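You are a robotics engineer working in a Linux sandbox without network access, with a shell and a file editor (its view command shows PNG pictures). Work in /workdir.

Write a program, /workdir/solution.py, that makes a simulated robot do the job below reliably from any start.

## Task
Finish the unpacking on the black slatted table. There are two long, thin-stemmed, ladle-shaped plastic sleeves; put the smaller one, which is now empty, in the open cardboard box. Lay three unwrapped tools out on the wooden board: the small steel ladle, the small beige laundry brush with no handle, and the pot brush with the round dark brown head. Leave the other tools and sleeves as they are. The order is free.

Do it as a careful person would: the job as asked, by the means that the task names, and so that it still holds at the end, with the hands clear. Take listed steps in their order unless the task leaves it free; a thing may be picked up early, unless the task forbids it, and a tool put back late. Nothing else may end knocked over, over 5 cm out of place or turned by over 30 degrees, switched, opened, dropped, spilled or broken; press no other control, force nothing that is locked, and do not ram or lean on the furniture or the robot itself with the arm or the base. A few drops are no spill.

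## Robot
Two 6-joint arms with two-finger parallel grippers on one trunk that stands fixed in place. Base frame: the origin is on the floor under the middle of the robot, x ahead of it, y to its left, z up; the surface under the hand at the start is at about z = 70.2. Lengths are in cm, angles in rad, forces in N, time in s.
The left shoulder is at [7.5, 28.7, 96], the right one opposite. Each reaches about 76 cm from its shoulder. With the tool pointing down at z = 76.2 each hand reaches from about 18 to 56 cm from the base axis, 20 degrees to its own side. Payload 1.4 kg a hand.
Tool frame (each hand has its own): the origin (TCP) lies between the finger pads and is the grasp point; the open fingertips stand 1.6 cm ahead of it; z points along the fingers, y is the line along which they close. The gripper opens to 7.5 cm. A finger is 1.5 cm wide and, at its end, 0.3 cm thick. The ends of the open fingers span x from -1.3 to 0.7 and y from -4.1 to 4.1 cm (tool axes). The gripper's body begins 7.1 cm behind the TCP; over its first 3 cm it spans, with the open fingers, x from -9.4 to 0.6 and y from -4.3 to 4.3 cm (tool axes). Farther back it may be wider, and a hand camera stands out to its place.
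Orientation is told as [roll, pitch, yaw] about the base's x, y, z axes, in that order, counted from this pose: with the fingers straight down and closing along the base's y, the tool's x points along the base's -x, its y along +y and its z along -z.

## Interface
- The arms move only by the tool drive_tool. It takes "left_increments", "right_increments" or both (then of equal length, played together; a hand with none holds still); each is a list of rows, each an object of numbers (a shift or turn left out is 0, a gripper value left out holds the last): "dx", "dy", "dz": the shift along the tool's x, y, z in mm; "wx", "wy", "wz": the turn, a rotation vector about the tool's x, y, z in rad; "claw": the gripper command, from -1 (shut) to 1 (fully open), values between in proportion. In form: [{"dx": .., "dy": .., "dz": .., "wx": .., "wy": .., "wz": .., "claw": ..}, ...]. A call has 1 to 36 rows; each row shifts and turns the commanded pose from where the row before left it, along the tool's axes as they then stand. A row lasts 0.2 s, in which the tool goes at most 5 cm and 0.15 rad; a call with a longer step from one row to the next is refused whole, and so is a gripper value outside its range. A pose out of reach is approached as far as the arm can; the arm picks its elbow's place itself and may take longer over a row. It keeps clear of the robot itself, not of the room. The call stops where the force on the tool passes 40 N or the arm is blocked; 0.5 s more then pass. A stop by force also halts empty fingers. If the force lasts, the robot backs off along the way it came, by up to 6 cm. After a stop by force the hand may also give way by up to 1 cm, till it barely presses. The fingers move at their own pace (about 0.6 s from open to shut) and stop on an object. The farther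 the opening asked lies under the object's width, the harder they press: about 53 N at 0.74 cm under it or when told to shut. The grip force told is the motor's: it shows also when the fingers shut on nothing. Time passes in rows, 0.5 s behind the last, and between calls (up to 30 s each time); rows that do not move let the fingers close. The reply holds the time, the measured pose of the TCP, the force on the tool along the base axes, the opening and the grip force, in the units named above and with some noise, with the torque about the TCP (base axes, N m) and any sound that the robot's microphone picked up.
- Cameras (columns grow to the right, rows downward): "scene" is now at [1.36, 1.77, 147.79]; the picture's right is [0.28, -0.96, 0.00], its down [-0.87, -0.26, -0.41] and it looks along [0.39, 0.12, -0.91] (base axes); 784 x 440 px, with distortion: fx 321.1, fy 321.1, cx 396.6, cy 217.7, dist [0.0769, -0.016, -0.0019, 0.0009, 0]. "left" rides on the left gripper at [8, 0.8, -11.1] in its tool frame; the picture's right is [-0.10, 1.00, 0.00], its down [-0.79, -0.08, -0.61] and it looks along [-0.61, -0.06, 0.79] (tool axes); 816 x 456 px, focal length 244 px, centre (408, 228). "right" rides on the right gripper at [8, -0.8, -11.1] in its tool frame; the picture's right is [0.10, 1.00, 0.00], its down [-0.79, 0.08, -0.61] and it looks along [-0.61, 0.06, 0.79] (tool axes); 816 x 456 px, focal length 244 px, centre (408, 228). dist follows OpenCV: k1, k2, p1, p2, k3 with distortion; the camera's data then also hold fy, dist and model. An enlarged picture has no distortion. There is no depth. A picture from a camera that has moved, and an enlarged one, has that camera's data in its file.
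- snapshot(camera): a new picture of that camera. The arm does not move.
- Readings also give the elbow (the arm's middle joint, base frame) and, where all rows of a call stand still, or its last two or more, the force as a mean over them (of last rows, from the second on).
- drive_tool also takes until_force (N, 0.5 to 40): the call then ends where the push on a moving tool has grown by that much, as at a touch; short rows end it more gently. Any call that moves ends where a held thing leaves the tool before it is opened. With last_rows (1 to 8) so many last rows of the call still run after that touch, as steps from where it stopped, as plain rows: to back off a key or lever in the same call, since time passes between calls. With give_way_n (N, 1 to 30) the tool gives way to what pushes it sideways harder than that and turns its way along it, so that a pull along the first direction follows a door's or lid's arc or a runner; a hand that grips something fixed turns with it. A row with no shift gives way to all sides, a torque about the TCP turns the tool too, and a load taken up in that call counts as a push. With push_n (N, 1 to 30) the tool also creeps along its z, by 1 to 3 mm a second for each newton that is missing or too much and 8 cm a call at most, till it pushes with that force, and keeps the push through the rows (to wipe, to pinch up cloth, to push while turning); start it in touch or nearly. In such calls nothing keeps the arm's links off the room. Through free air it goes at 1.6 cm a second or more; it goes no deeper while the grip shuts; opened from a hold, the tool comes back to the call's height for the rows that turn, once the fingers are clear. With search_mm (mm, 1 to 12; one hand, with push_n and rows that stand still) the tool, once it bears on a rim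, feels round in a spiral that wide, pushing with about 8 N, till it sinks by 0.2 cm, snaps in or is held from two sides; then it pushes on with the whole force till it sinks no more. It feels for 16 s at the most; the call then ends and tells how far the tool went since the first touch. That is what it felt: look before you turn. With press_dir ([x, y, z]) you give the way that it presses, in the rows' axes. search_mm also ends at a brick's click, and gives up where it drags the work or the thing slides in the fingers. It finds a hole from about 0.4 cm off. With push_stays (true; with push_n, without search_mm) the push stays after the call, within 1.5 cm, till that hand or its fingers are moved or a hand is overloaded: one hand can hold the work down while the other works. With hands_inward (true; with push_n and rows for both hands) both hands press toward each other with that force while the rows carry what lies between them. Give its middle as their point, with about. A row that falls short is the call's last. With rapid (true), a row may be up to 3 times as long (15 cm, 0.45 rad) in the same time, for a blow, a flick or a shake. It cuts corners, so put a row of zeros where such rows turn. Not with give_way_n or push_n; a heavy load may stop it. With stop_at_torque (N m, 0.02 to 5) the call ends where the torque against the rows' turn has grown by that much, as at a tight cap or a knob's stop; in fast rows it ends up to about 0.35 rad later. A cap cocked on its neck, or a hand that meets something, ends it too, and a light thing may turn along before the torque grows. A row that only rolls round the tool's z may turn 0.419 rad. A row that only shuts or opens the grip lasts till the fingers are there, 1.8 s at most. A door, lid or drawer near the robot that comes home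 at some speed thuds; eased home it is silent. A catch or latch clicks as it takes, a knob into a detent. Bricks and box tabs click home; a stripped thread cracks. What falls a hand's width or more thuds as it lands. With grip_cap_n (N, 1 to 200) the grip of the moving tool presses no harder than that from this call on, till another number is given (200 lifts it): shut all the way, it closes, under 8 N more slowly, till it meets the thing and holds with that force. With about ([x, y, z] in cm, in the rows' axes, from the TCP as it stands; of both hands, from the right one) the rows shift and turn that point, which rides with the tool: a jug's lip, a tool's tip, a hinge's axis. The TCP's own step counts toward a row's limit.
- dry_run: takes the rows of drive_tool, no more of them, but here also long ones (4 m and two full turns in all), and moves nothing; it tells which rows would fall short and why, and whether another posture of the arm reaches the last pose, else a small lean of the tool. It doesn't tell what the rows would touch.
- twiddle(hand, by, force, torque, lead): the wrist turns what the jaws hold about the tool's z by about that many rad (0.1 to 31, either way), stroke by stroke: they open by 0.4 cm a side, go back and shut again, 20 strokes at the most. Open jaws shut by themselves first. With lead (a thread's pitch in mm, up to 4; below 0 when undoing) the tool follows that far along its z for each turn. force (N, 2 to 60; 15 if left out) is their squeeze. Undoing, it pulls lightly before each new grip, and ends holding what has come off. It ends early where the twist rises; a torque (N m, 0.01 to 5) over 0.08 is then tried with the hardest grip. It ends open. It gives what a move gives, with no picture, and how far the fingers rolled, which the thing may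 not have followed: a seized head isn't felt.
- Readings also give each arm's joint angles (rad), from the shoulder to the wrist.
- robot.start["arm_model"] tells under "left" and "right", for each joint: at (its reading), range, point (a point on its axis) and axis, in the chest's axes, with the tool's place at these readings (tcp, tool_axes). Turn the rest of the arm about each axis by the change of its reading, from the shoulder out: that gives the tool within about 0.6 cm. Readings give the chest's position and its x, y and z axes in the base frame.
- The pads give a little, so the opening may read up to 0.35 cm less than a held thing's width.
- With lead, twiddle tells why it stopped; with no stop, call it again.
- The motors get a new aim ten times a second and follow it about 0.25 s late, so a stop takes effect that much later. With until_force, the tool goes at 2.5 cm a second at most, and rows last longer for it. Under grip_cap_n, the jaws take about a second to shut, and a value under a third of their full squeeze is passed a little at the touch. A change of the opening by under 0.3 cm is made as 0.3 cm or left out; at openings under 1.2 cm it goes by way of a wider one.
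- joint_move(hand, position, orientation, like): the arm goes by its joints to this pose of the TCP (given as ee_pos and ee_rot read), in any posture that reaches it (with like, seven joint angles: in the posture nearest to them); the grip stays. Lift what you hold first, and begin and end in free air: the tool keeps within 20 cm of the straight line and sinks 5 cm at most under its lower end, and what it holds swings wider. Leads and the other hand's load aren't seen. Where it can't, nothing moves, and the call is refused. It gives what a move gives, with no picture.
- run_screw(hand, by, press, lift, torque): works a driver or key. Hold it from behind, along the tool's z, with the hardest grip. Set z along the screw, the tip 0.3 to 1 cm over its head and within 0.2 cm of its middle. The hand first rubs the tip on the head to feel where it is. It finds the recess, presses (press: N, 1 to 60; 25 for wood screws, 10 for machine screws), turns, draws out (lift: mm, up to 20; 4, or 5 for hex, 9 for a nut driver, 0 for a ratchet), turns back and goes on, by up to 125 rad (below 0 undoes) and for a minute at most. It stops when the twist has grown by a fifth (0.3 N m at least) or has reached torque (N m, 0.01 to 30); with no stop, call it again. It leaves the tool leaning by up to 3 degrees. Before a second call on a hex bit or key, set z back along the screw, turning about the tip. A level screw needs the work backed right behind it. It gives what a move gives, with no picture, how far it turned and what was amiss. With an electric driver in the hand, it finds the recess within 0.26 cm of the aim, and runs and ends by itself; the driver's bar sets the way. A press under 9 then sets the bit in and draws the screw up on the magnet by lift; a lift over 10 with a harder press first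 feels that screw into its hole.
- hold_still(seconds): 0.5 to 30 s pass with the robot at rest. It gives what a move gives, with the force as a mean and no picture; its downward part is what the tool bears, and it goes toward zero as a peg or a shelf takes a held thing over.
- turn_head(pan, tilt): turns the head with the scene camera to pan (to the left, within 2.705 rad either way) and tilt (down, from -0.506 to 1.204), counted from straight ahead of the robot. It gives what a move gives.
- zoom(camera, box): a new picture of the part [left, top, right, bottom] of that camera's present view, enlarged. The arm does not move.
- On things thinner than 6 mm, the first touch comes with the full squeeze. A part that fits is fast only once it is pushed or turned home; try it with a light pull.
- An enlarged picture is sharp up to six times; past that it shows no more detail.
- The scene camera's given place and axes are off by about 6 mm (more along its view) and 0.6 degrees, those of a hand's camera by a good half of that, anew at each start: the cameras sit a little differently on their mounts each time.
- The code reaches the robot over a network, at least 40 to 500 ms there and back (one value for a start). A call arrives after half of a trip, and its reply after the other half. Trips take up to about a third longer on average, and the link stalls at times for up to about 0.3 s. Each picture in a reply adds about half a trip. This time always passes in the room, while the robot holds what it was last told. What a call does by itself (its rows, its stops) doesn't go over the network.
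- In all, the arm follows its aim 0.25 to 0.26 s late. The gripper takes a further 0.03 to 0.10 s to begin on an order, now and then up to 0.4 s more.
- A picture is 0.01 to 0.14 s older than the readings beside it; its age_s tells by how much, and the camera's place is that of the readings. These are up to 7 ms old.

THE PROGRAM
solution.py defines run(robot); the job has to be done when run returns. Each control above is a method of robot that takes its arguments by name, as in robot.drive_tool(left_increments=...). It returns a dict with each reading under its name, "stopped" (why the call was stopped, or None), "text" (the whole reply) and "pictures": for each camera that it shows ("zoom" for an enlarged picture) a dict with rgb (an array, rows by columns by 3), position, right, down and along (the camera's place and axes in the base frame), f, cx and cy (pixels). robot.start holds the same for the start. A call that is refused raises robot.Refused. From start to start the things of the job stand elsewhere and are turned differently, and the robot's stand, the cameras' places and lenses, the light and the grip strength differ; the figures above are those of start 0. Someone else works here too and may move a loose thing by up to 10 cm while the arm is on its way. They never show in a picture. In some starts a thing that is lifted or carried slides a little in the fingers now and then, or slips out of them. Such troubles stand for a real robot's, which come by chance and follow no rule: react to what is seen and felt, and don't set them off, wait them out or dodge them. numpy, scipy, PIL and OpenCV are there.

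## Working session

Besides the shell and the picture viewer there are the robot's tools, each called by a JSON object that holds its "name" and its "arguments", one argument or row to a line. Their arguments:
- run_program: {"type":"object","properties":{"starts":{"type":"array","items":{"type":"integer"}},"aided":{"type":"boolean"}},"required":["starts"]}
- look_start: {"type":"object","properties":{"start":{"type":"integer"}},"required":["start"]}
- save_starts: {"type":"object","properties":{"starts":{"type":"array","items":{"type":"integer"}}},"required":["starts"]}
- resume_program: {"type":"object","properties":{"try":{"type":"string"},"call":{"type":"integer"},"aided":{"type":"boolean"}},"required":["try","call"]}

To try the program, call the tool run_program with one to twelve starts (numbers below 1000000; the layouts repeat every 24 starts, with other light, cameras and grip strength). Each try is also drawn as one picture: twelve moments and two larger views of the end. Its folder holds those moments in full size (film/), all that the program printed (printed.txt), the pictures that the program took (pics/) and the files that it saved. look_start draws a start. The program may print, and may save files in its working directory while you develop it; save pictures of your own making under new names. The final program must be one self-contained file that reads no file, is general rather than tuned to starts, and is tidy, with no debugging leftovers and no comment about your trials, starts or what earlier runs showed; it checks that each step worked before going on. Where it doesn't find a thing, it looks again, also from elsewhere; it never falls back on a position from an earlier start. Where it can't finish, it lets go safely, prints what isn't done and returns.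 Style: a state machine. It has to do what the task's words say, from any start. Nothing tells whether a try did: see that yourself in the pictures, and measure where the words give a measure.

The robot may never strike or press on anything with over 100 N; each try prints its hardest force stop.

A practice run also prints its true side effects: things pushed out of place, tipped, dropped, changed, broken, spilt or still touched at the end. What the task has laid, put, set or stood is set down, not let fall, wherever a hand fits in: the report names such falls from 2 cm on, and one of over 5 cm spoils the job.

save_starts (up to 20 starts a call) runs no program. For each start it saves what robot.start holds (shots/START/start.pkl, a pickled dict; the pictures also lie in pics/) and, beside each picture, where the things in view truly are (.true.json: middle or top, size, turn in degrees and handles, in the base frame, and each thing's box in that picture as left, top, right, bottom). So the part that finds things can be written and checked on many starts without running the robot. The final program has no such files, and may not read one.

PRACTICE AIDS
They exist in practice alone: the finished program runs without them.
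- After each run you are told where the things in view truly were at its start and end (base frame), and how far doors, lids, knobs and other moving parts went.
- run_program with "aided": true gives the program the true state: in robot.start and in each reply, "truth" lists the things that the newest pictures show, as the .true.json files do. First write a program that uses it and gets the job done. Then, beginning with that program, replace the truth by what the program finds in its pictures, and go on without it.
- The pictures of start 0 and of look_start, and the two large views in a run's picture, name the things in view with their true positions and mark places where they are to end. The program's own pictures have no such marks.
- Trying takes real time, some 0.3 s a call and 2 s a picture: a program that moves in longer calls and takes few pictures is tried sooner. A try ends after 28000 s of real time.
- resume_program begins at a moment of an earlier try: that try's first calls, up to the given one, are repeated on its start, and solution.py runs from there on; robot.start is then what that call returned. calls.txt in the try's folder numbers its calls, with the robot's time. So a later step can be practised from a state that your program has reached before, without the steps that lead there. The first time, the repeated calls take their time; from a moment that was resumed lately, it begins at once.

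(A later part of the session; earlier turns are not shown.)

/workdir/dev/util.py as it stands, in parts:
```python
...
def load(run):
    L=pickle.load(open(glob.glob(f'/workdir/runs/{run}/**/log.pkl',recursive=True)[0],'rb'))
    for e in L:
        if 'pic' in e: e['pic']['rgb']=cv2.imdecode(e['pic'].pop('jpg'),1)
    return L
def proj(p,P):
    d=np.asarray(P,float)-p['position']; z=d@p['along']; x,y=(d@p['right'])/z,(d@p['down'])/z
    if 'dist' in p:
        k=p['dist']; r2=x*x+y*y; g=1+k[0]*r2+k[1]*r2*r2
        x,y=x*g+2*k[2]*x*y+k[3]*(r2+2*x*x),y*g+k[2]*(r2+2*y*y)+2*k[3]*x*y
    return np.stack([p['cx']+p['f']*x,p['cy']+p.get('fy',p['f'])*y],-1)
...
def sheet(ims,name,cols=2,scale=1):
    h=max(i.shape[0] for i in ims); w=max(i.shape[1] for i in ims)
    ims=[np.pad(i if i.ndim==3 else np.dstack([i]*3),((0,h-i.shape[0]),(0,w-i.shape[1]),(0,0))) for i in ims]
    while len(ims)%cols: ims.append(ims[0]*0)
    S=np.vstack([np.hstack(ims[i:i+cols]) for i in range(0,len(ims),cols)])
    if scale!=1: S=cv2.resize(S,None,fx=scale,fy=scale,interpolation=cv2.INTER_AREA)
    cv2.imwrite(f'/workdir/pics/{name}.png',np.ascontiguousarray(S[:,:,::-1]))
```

View /workdir/pics/a.png

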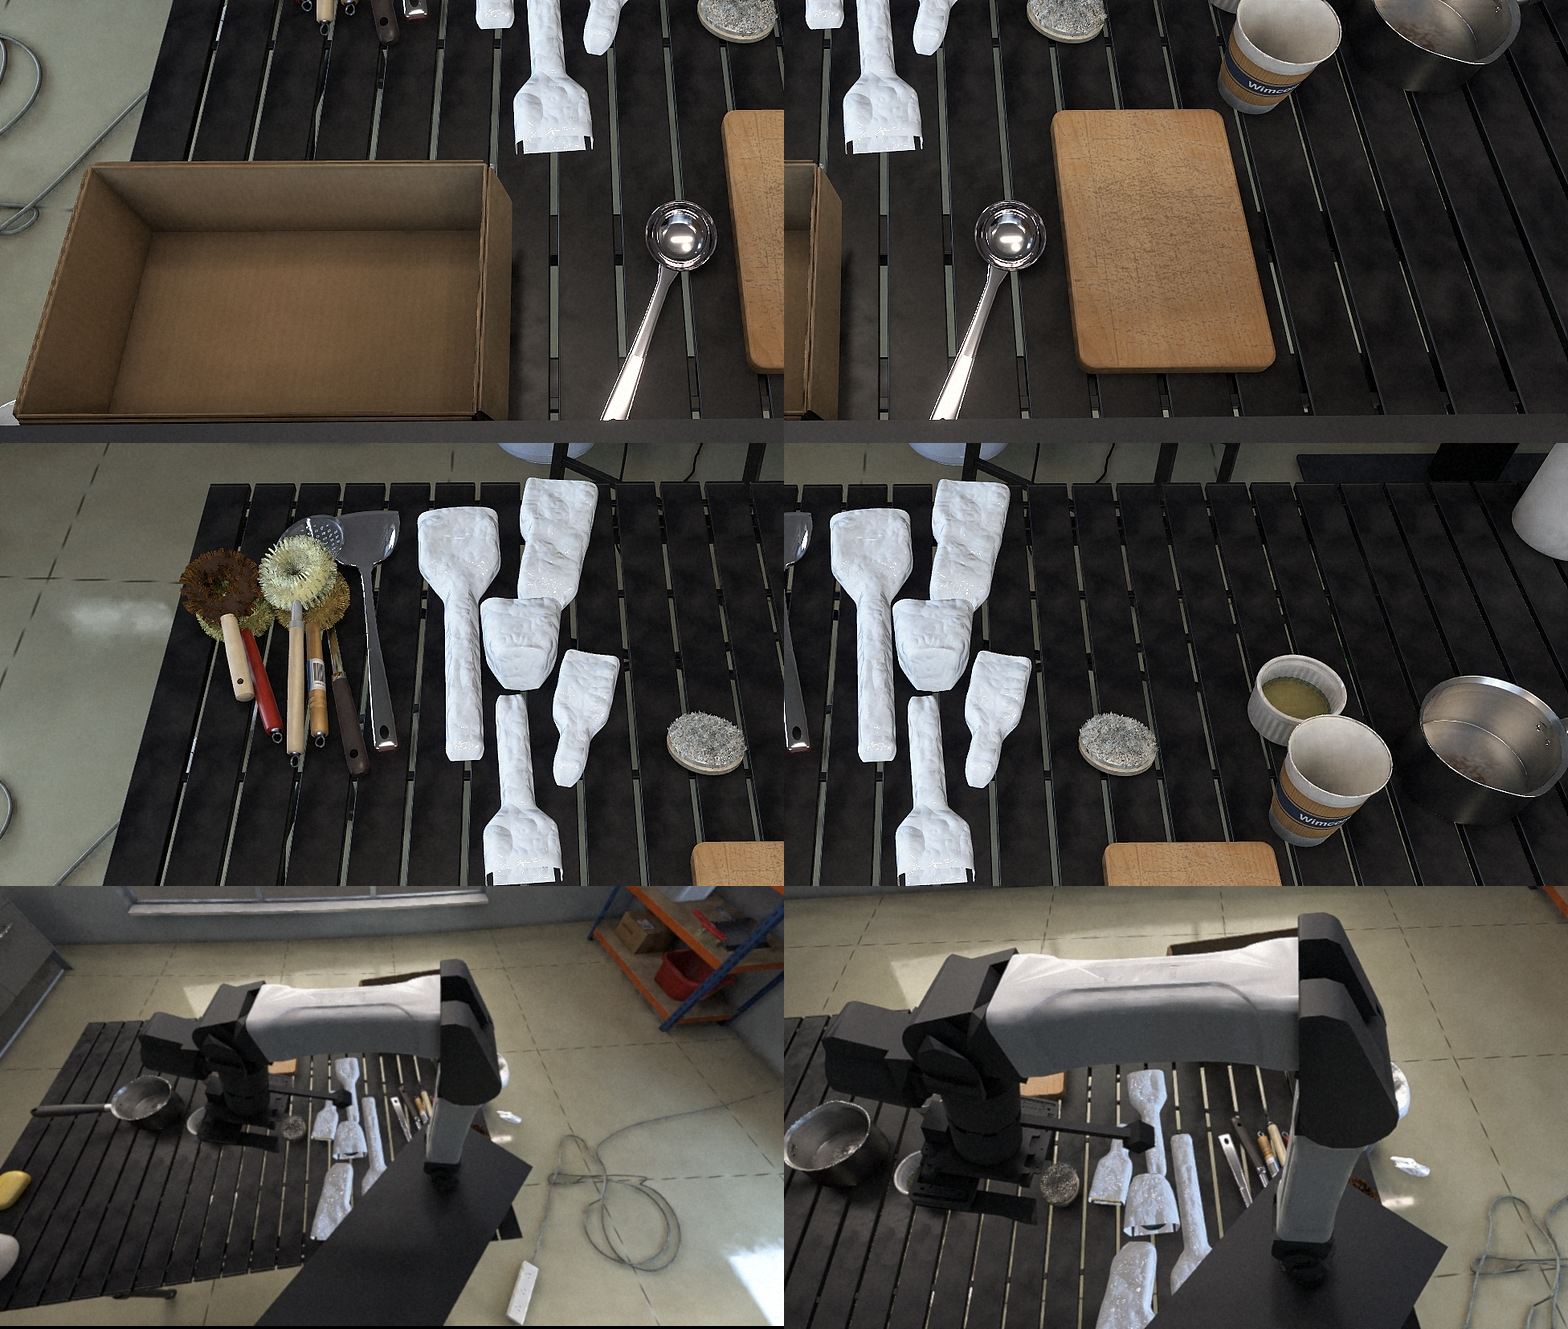

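```bash
cd /workdir/dev; cat >> util.py <<'E'
def ortho(p,c,z,half,res=.05,yaw=0):
    g=np.arange(-half[0],half[0],res); k=np.arange(-half[1],half[1],res)
    U,V=np.meshgrid(g,-k); a=np.radians(yaw)
    P=np.stack([c[0]+U*np.cos(a)-V*np.sin(a),c[1]+U*np.sin(a)+V*np.cos(a),U*0+z],-1)
    m=proj(p,P).astype(np.float32)
    im=cv2.remap(p['rgb'],m[...,0],m[...,1],cv2.INTER_LINEAR).copy()
    for x in range(-int(half[0]),int(half[0])+1):
        for y in range(-int(half[1]),int(half[1])+1):
            if x%2==0 and y%2==0: cv2.circle(im,(int(round((x+half[0])/res)),int(round((half[1]-y)/res))),2 if x%10 or y%10 else 4,(0,255,0),-1)
    return im
E
python - <<'E'
from util import *
ims=[]
for run in('013_start10','013_start12'):
    L=load(run); D={e['tag']:e for e in L}
    e=D['dispatch carton']; t=e['truth']['dispatch carton']; print(t)
    ims.append(ortho(e['pic'],t['centre'],83.2,(20,14),.05,t['yaw']))
for run in('013_start10','013_start12'):
    L=load(run); D={e['tag']:e for e in L}
    e=D['dispatch carton']; ims.append(e['pic']['rgb'])
sheet(ims,'a',2)
E
```

```text
{'name': 'dispatch carton', 'centre': [26.9, 21.6, 76.7], 'size': [34.8, 22.7, 13.0], 'yaw': 90.0, 'tilt': 0, 'foot_top_z': [70.2, 83.2]}
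{'name': 'dispatch carton', 'centre': [26.9, 15.4, 76.7], 'size': [34.8, 22.7, 13.0], 'yaw': -90.0, 'tilt': 0, 'foot_top_z': [70.2, 83.2]}
```

View /workdir/pics/a.png

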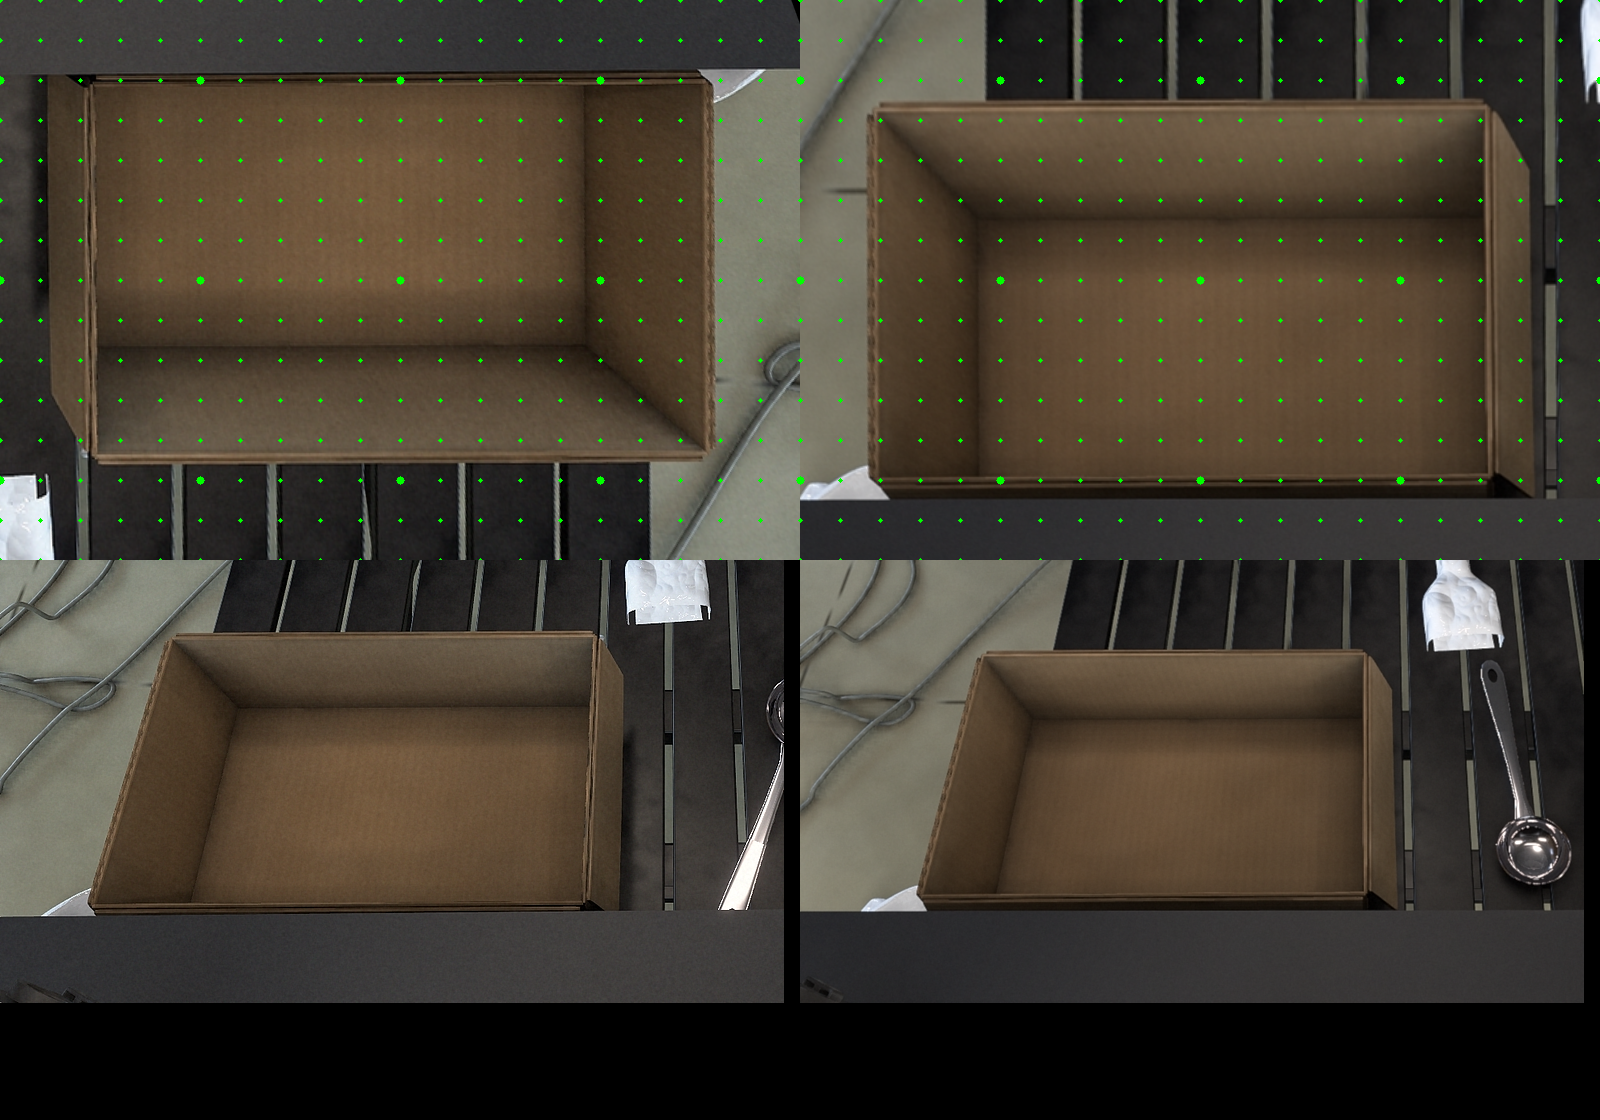

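{"name": "run_program", "arguments": {
  "starts": [0,2,3,4,5,6,7,8,9,11,13,14],
  "aided": true
}}

```text
start 0: the program ran to its end; ended at 10 s after 14 calls; force stops 0; side effects: none; picture: runs/014_start0/film.png
truly, at the start (base frame, cm): sauce ladle sleeve middle [59.9, -3.5, 70.9]; dispatch carton middle [34.7, 16.8, 76.7], turned -90.0 degrees; sauce ladle middle [28.4, -12.7, 70.6], turned -1.0 degrees; wooden board middle [40.0, -28.0, 71.3], turned 0.0 degrees; laundry brush middle [61.0, -27.5, 71.4], turned -155.0 degrees; coir pot brush middle [77.7, 27.1, 74.6], turned 16.0 degrees; paper cup middle [55.5, -40.0, 75.8], turned -90.0 degrees
truly, at the end (base frame, cm): sauce ladle sleeve middle [59.9, -3.5, 70.9]; dispatch carton middle [34.7, 16.8, 76.7], turned -90.0 degrees; sauce ladle middle [28.4, -12.7, 70.6], turned -1.0 degrees; wooden board middle [40.0, -28.0, 71.3], turned 0.0 degrees; laundry brush middle [61.0, -27.5, 71.4], turned -155.0 degrees; coir pot brush middle [77.7, 27.1, 74.6], turned 16.0 degrees

start 2: the program ran to its end; ended at 13 s after 14 calls; force stops 0; side effects: none; picture: runs/014_start2/film.png
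truly, at the start (base frame, cm): sauce ladle sleeve middle [54.9, -3.5, 70.9]; dispatch carton middle [29.7, 16.8, 76.7], turned -90.0 degrees; sauce ladle middle [29.5, -14.2, 70.8], turned 180.0 degrees; wooden board middle [35.0, -28.0, 71.3], turned 0.0 degrees; laundry brush middle [57.7, -28.2, 71.4], turned -120.0 degrees; coir pot brush middle [72.7, 27.1, 74.6], turned 16.0 degrees; paper cup middle [50.5, -40.0, 75.8], turned -90.0 degrees
truly, at the end (base frame, cm): sauce ladle sleeve middle [54.9, -3.5, 70.9]; dispatch carton middle [29.7, 16.8, 76.7], turned -90.0 degrees; sauce ladle middle [29.5, -14.2, 70.8], turned 180.0 degrees; wooden board middle [35.0, -28.0, 71.3], turned 0.0 degrees; laundry brush middle [57.7, -28.2, 71.4], turned -120.0 degrees; coir pot brush middle [72.7, 27.1, 74.6], turned 16.0 degrees

start 3: the program ran to its end; ended at 7 s after 14 calls; force stops 0; side effects: none; picture: runs/014_start3/film.png
truly, at the start (base frame, cm): sauce ladle sleeve middle [54.9, -8.5, 70.9]; dispatch carton middle [31.6, 15.2, 76.7], turned -78.0 degrees; sauce ladle middle [23.5, -15.7, 70.6], turned -8.0 degrees; wooden board middle [35.0, -33.0, 71.3], turned 0.0 degrees; laundry brush middle [66.5, -25.4, 71.4], turned -26.0 degrees; coir pot brush middle [72.7, 22.1, 74.6], turned 16.0 degrees; paper cup middle [50.5, -45.0, 75.8], turned -90.0 degrees
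truly, at the end (base frame, cm): sauce ladle sleeve middle [54.9, -8.5, 70.9]; dispatch carton middle [31.6, 15.2, 76.7], turned -78.0 degrees; sauce ladle middle [23.5, -15.7, 70.6], turned -8.0 degrees; wooden board middle [35.0, -33.0, 71.3], turned 0.0 degrees; laundry brush middle [66.5, -25.4, 71.4], turned -26.0 degrees; coir pot brush middle [72.7, 22.1, 74.6], turned 16.0 degrees; paper cup middle [50.5, -45.0, 75.8], turned -90.0 degrees

start 4: the program ran to its end; ended at 10 s after 14 calls; force stops 0; side effects: none; picture: runs/014_start4/film.png
truly, at the start (base frame, cm): sauce ladle sleeve middle [59.9, -3.5, 70.9]; dispatch carton middle [37.3, 12.5, 76.7], turned -178.0 degrees; sauce ladle middle [29.0, -10.5, 70.6], turned -16.0 degrees; wooden board middle [40.0, -28.0, 71.3], turned 0.0 degrees; laundry brush middle [66.4, -22.5, 71.4], turned -175.0 degrees; paper cup middle [55.5, -40.0, 75.8], turned -90.0 degrees
truly, at the end (base frame, cm): sauce ladle sleeve middle [59.9, -3.5, 70.9]; dispatch carton middle [37.3, 12.5, 76.7], turned -178.0 degrees; sauce ladle middle [29.0, -10.5, 70.6], turned -16.0 degrees; wooden board middle [40.0, -28.0, 71.3], turned 0.0 degrees; laundry brush middle [66.4, -22.5, 71.4], turned -175.0 degrees; coir pot brush middle [77.7, 27.1, 74.6], turned 16.0 degrees

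start 5: the program ran to its end; ended at 8 s after 14 calls; force stops 0; side effects: none; picture: runs/014_start5/film.png
truly, at the start (base frame, cm): sauce ladle sleeve middle [59.9, -3.5, 70.9]; dispatch carton middle [38.2, 21.4, 76.7], turned 79.0 degrees; sauce ladle middle [33.1, -9.5, 70.8], turned 19.0 degrees; wooden board middle [40.0, -28.0, 71.3], turned 0.0 degrees; laundry brush middle [67.9, -30.1, 71.4], turned -179.0 degrees; coir pot brush middle [77.7, 27.1, 74.6], turned 16.0 degrees; paper cup middle [55.5, -40.0, 75.8], turned -90.0 degrees
truly, at the end (base frame, cm): sauce ladle sleeve middle [59.9, -3.5, 70.9]; dispatch carton middle [38.2, 21.4, 76.7], turned 79.0 degrees; sauce ladle middle [33.1, -9.5, 70.8], turned 19.0 degrees; wooden board middle [40.0, -28.0, 71.3], turned 0.0 degrees; laundry brush middle [67.9, -30.1, 71.4], turned -179.0 degrees; coir pot brush middle [77.7, 27.1, 74.6], turned 16.0 degrees

start 6: the program ran to its end; ended at 8 s after 14 calls; force stops 0; side effects: none; picture: runs/014_start6/film.png
truly, at the start (base frame, cm): sauce ladle sleeve middle [54.9, -8.5, 70.9]; dispatch carton middle [38.6, 17.6, 76.7], turned 88.0 degrees; sauce ladle middle [23.8, -9.9, 70.6], turned 20.0 degrees; wooden board middle [35.0, -33.0, 71.3], turned 0.0 degrees; laundry brush middle [60.6, -35.8, 71.4], turned -75.0 degrees; coir pot brush middle [72.7, 22.1, 74.6], turned 16.0 degrees; paper cup middle [50.5, -45.0, 75.8], turned -90.0 degrees
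truly, at the end (base frame, cm): sauce ladle sleeve middle [54.9, -8.5, 70.9]; dispatch carton middle [38.6, 17.6, 76.7], turned 88.0 degrees; sauce ladle middle [23.8, -9.9, 70.6], turned 20.0 degrees; wooden board middle [35.0, -33.0, 71.3], turned 0.0 degrees; laundry brush middle [60.6, -35.8, 71.4], turned -75.0 degrees; coir pot brush middle [72.7, 22.1, 74.6], turned 16.0 degrees; paper cup middle [50.5, -45.0, 75.8], turned -90.0 degrees

start 7: the program ran to its end; ended at 11 s after 14 calls; force stops 0; side effects: none; picture: runs/014_start7/film.png
truly, at the start (base frame, cm): sauce ladle sleeve middle [54.9, -8.5, 70.9]; dispatch carton middle [31.8, 14.6, 76.7], turned -95.0 degrees; sauce ladle middle [24.1, -12.3, 70.6], turned -3.0 degrees; wooden board middle [35.0, -33.0, 71.3], turned 0.0 degrees; laundry brush middle [60.6, -35.8, 71.4], turned -68.0 degrees; coir pot brush middle [72.7, 22.1, 74.6], turned 16.0 degrees; paper cup middle [50.5, -45.0, 75.8], turned -90.0 degrees
truly, at the end (base frame, cm): sauce ladle sleeve middle [54.9, -8.5, 70.9]; dispatch carton middle [31.8, 14.6, 76.7], turned -95.0 degrees; sauce ladle middle [24.1, -12.3, 70.6], turned -3.0 degrees; wooden board middle [35.0, -33.0, 71.3], turned 0.0 degrees; laundry brush middle [60.6, -35.8, 71.4], turned -68.0 degrees; coir pot brush middle [72.7, 22.1, 74.6], turned 16.0 degrees; paper cup middle [50.5, -45.0, 75.8], turned -90.0 degrees

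start 8: the program ran to its end; ended at 9 s after 14 calls; force stops 0; side effects: none; picture: runs/014_start8/film.png
truly, at the start (base frame, cm): sauce ladle sleeve middle [59.9, -3.5, 70.9]; dispatch carton middle [35.1, 22.7, 76.7], turned -85.0 degrees; sauce ladle middle [28.7, -12.9, 70.6], turned -22.0 degrees; wooden board middle [40.0, -28.0, 71.3], turned 0.0 degrees; laundry brush middle [71.9, -30.7, 71.4], turned 102.0 degrees; coir pot brush middle [77.7, 27.1, 74.6], turned 16.0 degrees; paper cup middle [55.5, -40.0, 75.8], turned -90.0 degrees
truly, at the end (base frame, cm): sauce ladle sleeve middle [59.9, -3.5, 70.9]; dispatch carton middle [35.1, 22.7, 76.7], turned -85.0 degrees; sauce ladle middle [28.7, -12.9, 70.6], turned -22.0 degrees; wooden board middle [40.0, -28.0, 71.3], turned 0.0 degrees; laundry brush middle [71.9, -30.7, 71.4], turned 102.0 degrees; coir pot brush middle [77.7, 27.1, 74.6], turned 16.0 degrees

start 9: the program ran to its end; ended at 9 s after 14 calls; force stops 0; side effects: none; picture: runs/014_start9/film.png
truly, at the start (base frame, cm): sauce ladle sleeve middle [54.9, 1.5, 70.9]; dispatch carton middle [28.2, 16.5, 76.7], turned -95.0 degrees; sauce ladle middle [35.5, -8.4, 70.8], turned 171.0 degrees; wooden board middle [35.0, -23.0, 71.3], turned 0.0 degrees; laundry brush middle [56.4, -15.2, 71.4], turned 170.0 degrees; coir pot brush middle [72.7, 32.1, 74.6], turned 16.0 degrees; paper cup middle [50.5, -35.0, 75.8], turned -90.0 degrees
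truly, at the end (base frame, cm): sauce ladle sleeve middle [54.9, 1.5, 70.9]; dispatch carton middle [28.2, 16.5, 76.7], turned -95.0 degrees; sauce ladle middle [35.5, -8.4, 70.8], turned 171.0 degrees; wooden board middle [35.0, -23.0, 71.3], turned 0.0 degrees; laundry brush middle [56.4, -15.2, 71.4], turned 170.0 degrees; coir pot brush middle [72.7, 32.1, 74.6], turned 16.0 degrees

start 11: the program ran to its end; ended at 10 s after 14 calls; force stops 0; side effects: none; picture: runs/014_start11/film.png
truly, at the start (base frame, cm): sauce ladle sleeve middle [59.9, -3.5, 70.9]; dispatch carton middle [32.2, 18.0, 76.7], turned 80.0 degrees; sauce ladle middle [28.8, -11.6, 70.6], turned -13.0 degrees; wooden board middle [40.0, -28.0, 71.3], turned 0.0 degrees; laundry brush middle [63.9, -19.6, 71.4], turned 174.0 degrees; paper cup middle [55.5, -40.0, 75.8], turned -90.0 degrees
truly, at the end (base frame, cm): sauce ladle sleeve middle [59.9, -3.5, 70.9]; dispatch carton middle [32.2, 18.0, 76.7], turned 80.0 degrees; sauce ladle middle [28.8, -11.6, 70.6], turned -13.0 degrees; wooden board middle [40.0, -28.0, 71.3], turned 0.0 degrees; laundry brush middle [63.9, -19.6, 71.4], turned 174.0 degrees; coir pot brush middle [77.7, 27.1, 74.6], turned 16.0 degrees

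start 13: the program ran to its end; ended at 10 s after 14 calls; force stops 0; side effects: none; picture: runs/014_start13/film.png
truly, at the start (base frame, cm): sauce ladle sleeve middle [54.9, -3.5, 70.9]; dispatch carton middle [34.4, 15.0, 76.7], turned -6.0 degrees; sauce ladle middle [23.3, -9.3, 70.6], turned 9.0 degrees; wooden board middle [35.0, -28.0, 71.3], turned 0.0 degrees; laundry brush middle [65.5, -20.0, 71.4], turned 68.0 degrees; coir pot brush middle [72.7, 27.1, 74.6], turned 16.0 degrees; paper cup middle [50.5, -40.0, 75.8], turned -90.0 degrees
truly, at the end (base frame, cm): sauce ladle sleeve middle [54.9, -3.5, 70.9]; dispatch carton middle [34.4, 15.0, 76.7], turned -6.0 degrees; sauce ladle middle [23.3, -9.3, 70.6], turned 9.0 degrees; wooden board middle [35.0, -28.0, 71.3], turned 0.0 degrees; laundry brush middle [65.5, -20.0, 71.4], turned 68.0 degrees; coir pot brush middle [72.7, 27.1, 74.6], turned 16.0 degrees; paper cup middle [50.5, -40.0, 75.8], turned -90.0 degrees

start 14: the program ran to its end; ended at 16 s after 16 calls; force stops 0; side effects: none; picture: runs/014_start14/film.png
truly, at the start (base frame, cm): sauce ladle sleeve middle [54.9, 1.5, 70.9]; dispatch carton middle [33.1, 18.9, 76.7], turned -2.0 degrees; sauce ladle middle [28.1, -4.6, 70.8], turned 149.0 degrees; wooden board middle [35.0, -23.0, 71.3], turned 0.0 degrees; laundry brush middle [62.5, -21.0, 71.4], turned -68.0 degrees; coir pot brush middle [72.7, 32.1, 74.6], turned 16.0 degrees; paper cup middle [50.5, -35.0, 75.8], turned -90.0 degrees; oil dish middle [63.5, -36.5, 72.5], turned -90.0 degrees; burnt milk pan middle [57.0, -60.0, 75.1], turned -80.0 degrees
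truly, at the end (base frame, cm): sauce ladle sleeve middle [54.9, 1.5, 70.9]; dispatch carton middle [33.1, 18.9, 76.7], turned -2.0 degrees; sauce ladle middle [28.1, -4.6, 70.8], turned 149.0 degrees; wooden board middle [35.0, -23.0, 71.3], turned 0.0 degrees; laundry brush middle [62.5, -21.0, 71.4], turned -68.0 degrees; coir pot brush middle [72.7, 32.1, 74.6], turned 16.0 degrees
```

{"name": "run_program", "arguments": {
  "starts": [15,17,18,19,20,21,22,23],
  "aided": true
}}

```text
start 15: the program ran to its end; ended at 9 s after 14 calls; force stops 0; side effects: none; picture: runs/015_start15/film.png
truly, at the start (base frame, cm): sauce ladle sleeve middle [54.9, -8.5, 70.9]; dispatch carton middle [29.7, 11.8, 76.7], turned -90.0 degrees; sauce ladle middle [23.5, -14.1, 70.6], turned -26.0 degrees; wooden board middle [35.0, -33.0, 71.3], turned 0.0 degrees; laundry brush middle [64.0, -34.0, 71.4], turned 79.0 degrees; coir pot brush middle [72.7, 22.1, 74.6], turned 16.0 degrees; paper cup middle [50.5, -45.0, 75.8], turned -90.0 degrees
truly, at the end (base frame, cm): sauce ladle sleeve middle [54.9, -8.5, 70.9]; dispatch carton middle [29.7, 11.8, 76.7], turned -90.0 degrees; sauce ladle middle [23.5, -14.1, 70.6], turned -26.0 degrees; wooden board middle [35.0, -33.0, 71.3], turned 0.0 degrees; laundry brush middle [64.0, -34.0, 71.4], turned 79.0 degrees; coir pot brush middle [72.7, 22.1, 74.6], turned 16.0 degrees; paper cup middle [50.5, -45.0, 75.8], turned -90.0 degrees

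start 17: the program ran to its end; ended at 8 s after 14 calls; force stops 0; side effects: none; picture: runs/015_start17/film.png
truly, at the start (base frame, cm): sauce ladle sleeve middle [54.9, -8.5, 70.9]; dispatch carton middle [29.7, 11.8, 76.7], turned -90.0 degrees; sauce ladle middle [31.1, -17.0, 70.8], turned -21.0 degrees; wooden board middle [35.0, -33.0, 71.3], turned 0.0 degrees; laundry brush middle [59.4, -27.6, 71.4], turned -21.0 degrees; coir pot brush middle [72.7, 22.1, 74.6], turned 16.0 degrees; paper cup middle [50.5, -45.0, 75.8], turned -90.0 degrees
truly, at the end (base frame, cm): sauce ladle sleeve middle [54.9, -8.5, 70.9]; dispatch carton middle [29.7, 11.8, 76.7], turned -90.0 degrees; sauce ladle middle [31.1, -17.0, 70.8], turned -21.0 degrees; wooden board middle [35.0, -33.0, 71.3], turned 0.0 degrees; laundry brush middle [59.4, -27.6, 71.4], turned -21.0 degrees; coir pot brush middle [72.7, 22.1, 74.6], turned 16.0 degrees; paper cup middle [50.5, -45.0, 75.8], turned -90.0 degrees

start 18: the program ran to its end; ended at 9 s after 14 calls; force stops 0; side effects: none; picture: runs/015_start18/film.png
truly, at the start (base frame, cm): sauce ladle sleeve middle [59.9, -3.5, 70.9]; dispatch carton middle [31.9, 15.1, 76.7], turned -82.0 degrees; sauce ladle middle [46.6, -13.8, 70.8], turned -172.0 degrees; wooden board middle [40.0, -28.0, 71.3], turned 0.0 degrees; laundry brush middle [64.2, -22.3, 71.4], turned -95.0 degrees; coir pot brush middle [77.7, 27.1, 74.6], turned 16.0 degrees; paper cup middle [55.5, -40.0, 75.8], turned -90.0 degrees
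truly, at the end (base frame, cm): sauce ladle sleeve middle [59.9, -3.5, 70.9]; dispatch carton middle [31.9, 15.1, 76.7], turned -82.0 degrees; sauce ladle middle [46.6, -13.8, 70.8], turned -172.0 degrees; wooden board middle [40.0, -28.0, 71.3], turned 0.0 degrees; laundry brush middle [64.2, -22.3, 71.4], turned -95.0 degrees; coir pot brush middle [77.7, 27.1, 74.6], turned 16.0 degrees

start 19: the program ran to its end; ended at 10 s after 14 calls; force stops 0; side effects: none; picture: runs/015_start19/film.png
truly, at the start (base frame, cm): sauce ladle sleeve middle [54.9, -8.5, 70.9]; dispatch carton middle [32.7, 16.6, 76.7], turned 84.0 degrees; sauce ladle middle [23.8, -13.6, 70.6], turned 12.0 degrees; wooden board middle [35.0, -33.0, 71.3], turned 0.0 degrees; laundry brush middle [55.0, -30.1, 71.4], turned -123.0 degrees; coir pot brush middle [72.7, 22.1, 74.6], turned 16.0 degrees; paper cup middle [50.5, -45.0, 75.8], turned -90.0 degrees
truly, at the end (base frame, cm): sauce ladle sleeve middle [54.9, -8.5, 70.9]; dispatch carton middle [32.7, 16.6, 76.7], turned 84.0 degrees; sauce ladle middle [23.8, -13.6, 70.6], turned 12.0 degrees; wooden board middle [35.0, -33.0, 71.3], turned 0.0 degrees; laundry brush middle [55.0, -30.1, 71.4], turned -123.0 degrees; coir pot brush middle [72.7, 22.1, 74.6], turned 16.0 degrees; paper cup middle [50.5, -45.0, 75.8], turned -90.0 degrees

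start 20: the program ran to its end; ended at 11 s after 14 calls; force stops 0; side effects: none; picture: runs/015_start20/film.png
truly, at the start (base frame, cm): sauce ladle sleeve middle [59.9, -3.5, 70.9]; dispatch carton middle [36.5, 15.9, 76.7], turned 165.0 degrees; sauce ladle middle [29.3, -7.7, 70.6], turned -8.0 degrees; wooden board middle [40.0, -28.0, 71.3], turned 0.0 degrees; laundry brush middle [66.8, -22.6, 71.4], turned -41.0 degrees; coir pot brush middle [77.7, 27.1, 74.6], turned 16.0 degrees
truly, at the end (base frame, cm): sauce ladle sleeve middle [59.9, -3.5, 70.9]; dispatch carton middle [36.5, 15.9, 76.7], turned 165.0 degrees; sauce ladle middle [29.3, -7.7, 70.6], turned -8.0 degrees; wooden board middle [40.0, -28.0, 71.3], turned 0.0 degrees; laundry brush middle [66.8, -22.6, 71.4], turned -41.0 degrees; coir pot brush middle [77.7, 27.1, 74.6], turned 16.0 degrees

start 21: the program ran to its end; ended at 16 s after 14 calls; force stops 0; side effects: none; picture: runs/015_start21/film.png
truly, at the start (base frame, cm): sauce ladle sleeve middle [54.9, -8.5, 70.9]; dispatch carton middle [35.3, 15.5, 76.7], turned 168.0 degrees; sauce ladle middle [23.8, -15.8, 70.6], turned -20.0 degrees; wooden board middle [35.0, -33.0, 71.3], turned 0.0 degrees; laundry brush middle [64.6, -30.3, 71.4], turned -68.0 degrees; coir pot brush middle [72.7, 22.1, 74.6], turned 16.0 degrees; paper cup middle [50.5, -45.0, 75.8], turned -90.0 degrees
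truly, at the end (base frame, cm): sauce ladle sleeve middle [54.9, -8.5, 70.9]; dispatch carton middle [35.3, 15.5, 76.7], turned 168.0 degrees; sauce ladle middle [23.8, -15.8, 70.6], turned -20.0 degrees; wooden board middle [35.0, -33.0, 71.3], turned 0.0 degrees; laundry brush middle [64.6, -30.3, 71.4], turned -68.0 degrees; coir pot brush middle [72.7, 22.1, 74.6], turned 16.0 degrees; paper cup middle [50.5, -45.0, 75.8], turned -90.0 degrees

start 22: the program ran to its end; ended at 12 s after 14 calls; force stops 0; side effects: none; picture: runs/015_start22/film.png
truly, at the start (base frame, cm): sauce ladle sleeve middle [59.9, -3.5, 70.9]; dispatch carton middle [34.1, 16.1, 76.7], turned 92.0 degrees; sauce ladle middle [34.0, -12.3, 70.8], turned -21.0 degrees; wooden board middle [40.0, -28.0, 71.3], turned 0.0 degrees; laundry brush middle [68.5, -31.9, 71.4], turned -178.0 degrees; coir pot brush middle [77.7, 27.1, 74.6], turned 16.0 degrees; paper cup middle [55.5, -40.0, 75.8], turned -90.0 degrees
truly, at the end (base frame, cm): sauce ladle sleeve middle [59.9, -3.5, 70.9]; dispatch carton middle [34.1, 16.1, 76.7], turned 92.0 degrees; sauce ladle middle [34.0, -12.3, 70.8], turned -21.0 degrees; wooden board middle [40.0, -28.0, 71.3], turned 0.0 degrees; laundry brush middle [68.5, -31.9, 71.4], turned -178.0 degrees; coir pot brush middle [77.7, 27.1, 74.6], turned 16.0 degrees

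start 23: the program ran to its end; ended at 9 s after 14 calls; force stops 0; side effects: none; picture: runs/015_start23/film.png
truly, at the start (base frame, cm): sauce ladle sleeve middle [54.9, 1.5, 70.9]; dispatch carton middle [35.3, 19.8, 76.7], turned 3.0 degrees; sauce ladle middle [28.5, -7.7, 70.8], turned -179.0 degrees; wooden board middle [35.0, -23.0, 71.3], turned 0.0 degrees; laundry brush middle [69.4, -15.3, 71.4], turned 109.0 degrees; coir pot brush middle [72.7, 32.1, 74.6], turned 16.0 degrees; paper cup middle [50.5, -35.0, 75.8], turned -90.0 degrees
truly, at the end (base frame, cm): sauce ladle sleeve middle [54.9, 1.5, 70.9]; dispatch carton middle [35.3, 19.8, 76.7], turned 3.0 degrees; sauce ladle middle [28.5, -7.7, 70.8], turned -179.0 degrees; wooden board middle [35.0, -23.0, 71.3], turned 0.0 degrees; laundry brush middle [69.4, -15.3, 71.4], turned 109.0 degrees; coir pot brush middle [72.7, 32.1, 74.6], turned 16.0 degrees
```

```bash
cd /workdir/dev; cat >> util.py <<'E'
def surveys():
    import re
    R=sorted(glob.glob('/workdir/runs/01[345]_start*'),key=lambda s:int(s.split('start')[1]))
    return [r.split('/')[-1] for r in R]
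E
python - <<'E'
from util import *
ims=[]
for run in surveys():
    if run.endswith('start1'): continue
    L=load(run); ims.append(L[1]['pic']['rgb'][20:400,60:660])
sheet(ims[:20],'a',4,.66)
E
```

```text
(no output)
```

View /workdir/pics/a.png

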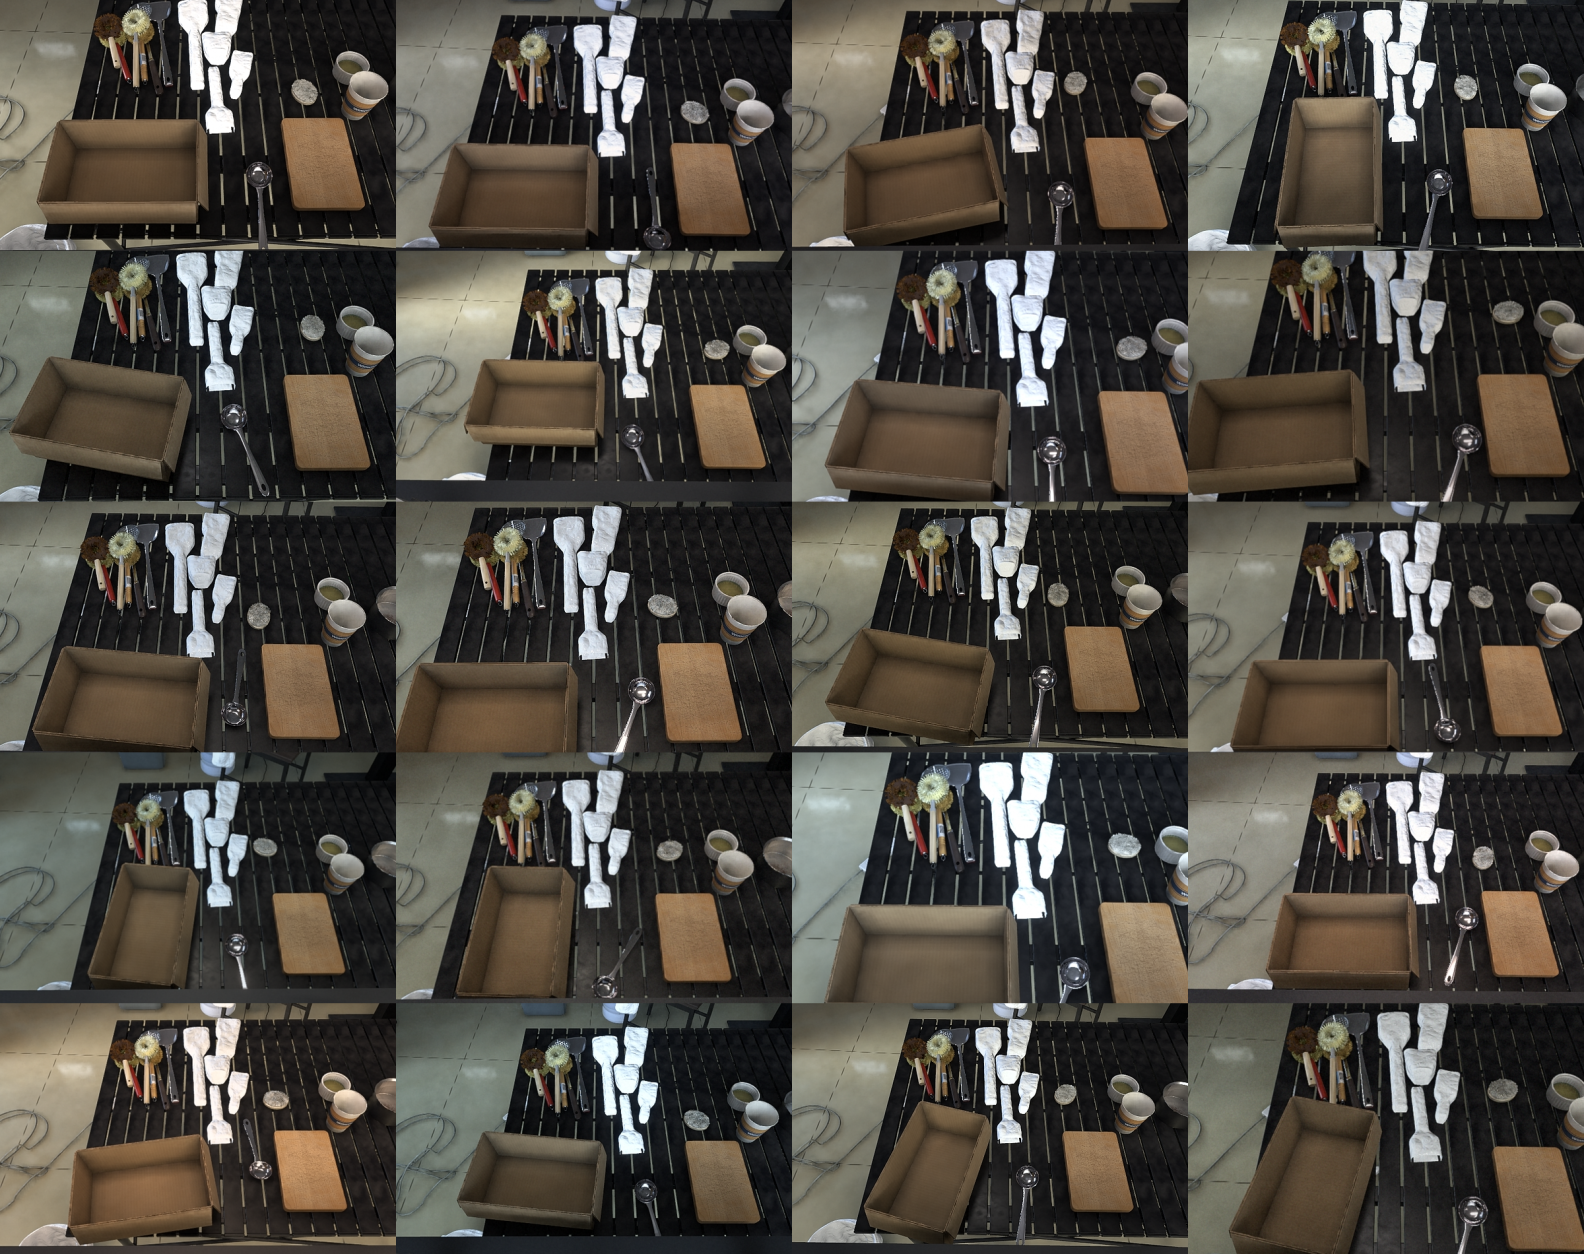

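```bash
cd /workdir/dev; python - <<'E'
from util import *
ims=[]
for run in('013_start10','015_start17'):
    L=load(run); D={e['tag']:e for e in L}
    for n,z in(('sauce ladle sleeve',71.3),('sauce ladle',72),('coir pot brush',75)):
        e=D[n]; t=e['truth'][n]
        if run.endswith('10'): print(t)
        ims.append(ortho(e['pic'],t['centre'],z,(14,6),.036,t.get('yaw',0)))
for run in('013_start10','015_start17'):
    L=load(run); D={e['tag']:e for e in L}; e=D['laundry brush']; t=e['truth']['laundry brush']
    ims.append(ortho(e['pic'],t['centre'],72,(14,6),.036,t.get('yaw',0)))
ims=[ims[i] for i in(0,3,1,4,2,5,6,7)]
sheet(ims,'a',2)
E
```

```text
{'name': 'sauce ladle sleeve', 'centre': [54.9, 1.5, 70.9], 'corners': [[66.5, 1.1, 70.3], [66.4, 3.5, 70.3], [43.5, 4.4, 71.3], [44.0, -2.7, 70.2]], 'top_z': 73.5}
{'name': 'sauce ladle', 'centre': [27.4, -7.2, 70.8], 'size': [21.7, 5.9, 4.2], 'yaw': -23.0, 'tilt': 13, 'foot_top_z': [66.3, 75.3]}
{'name': 'coir pot brush', 'centre': [72.7, 32.1, 74.6], 'size': [17.5, 8.0, 3.3], 'yaw': 16.0, 'tilt': 17, 'foot_top_z': [70.4, 78.8]}
```

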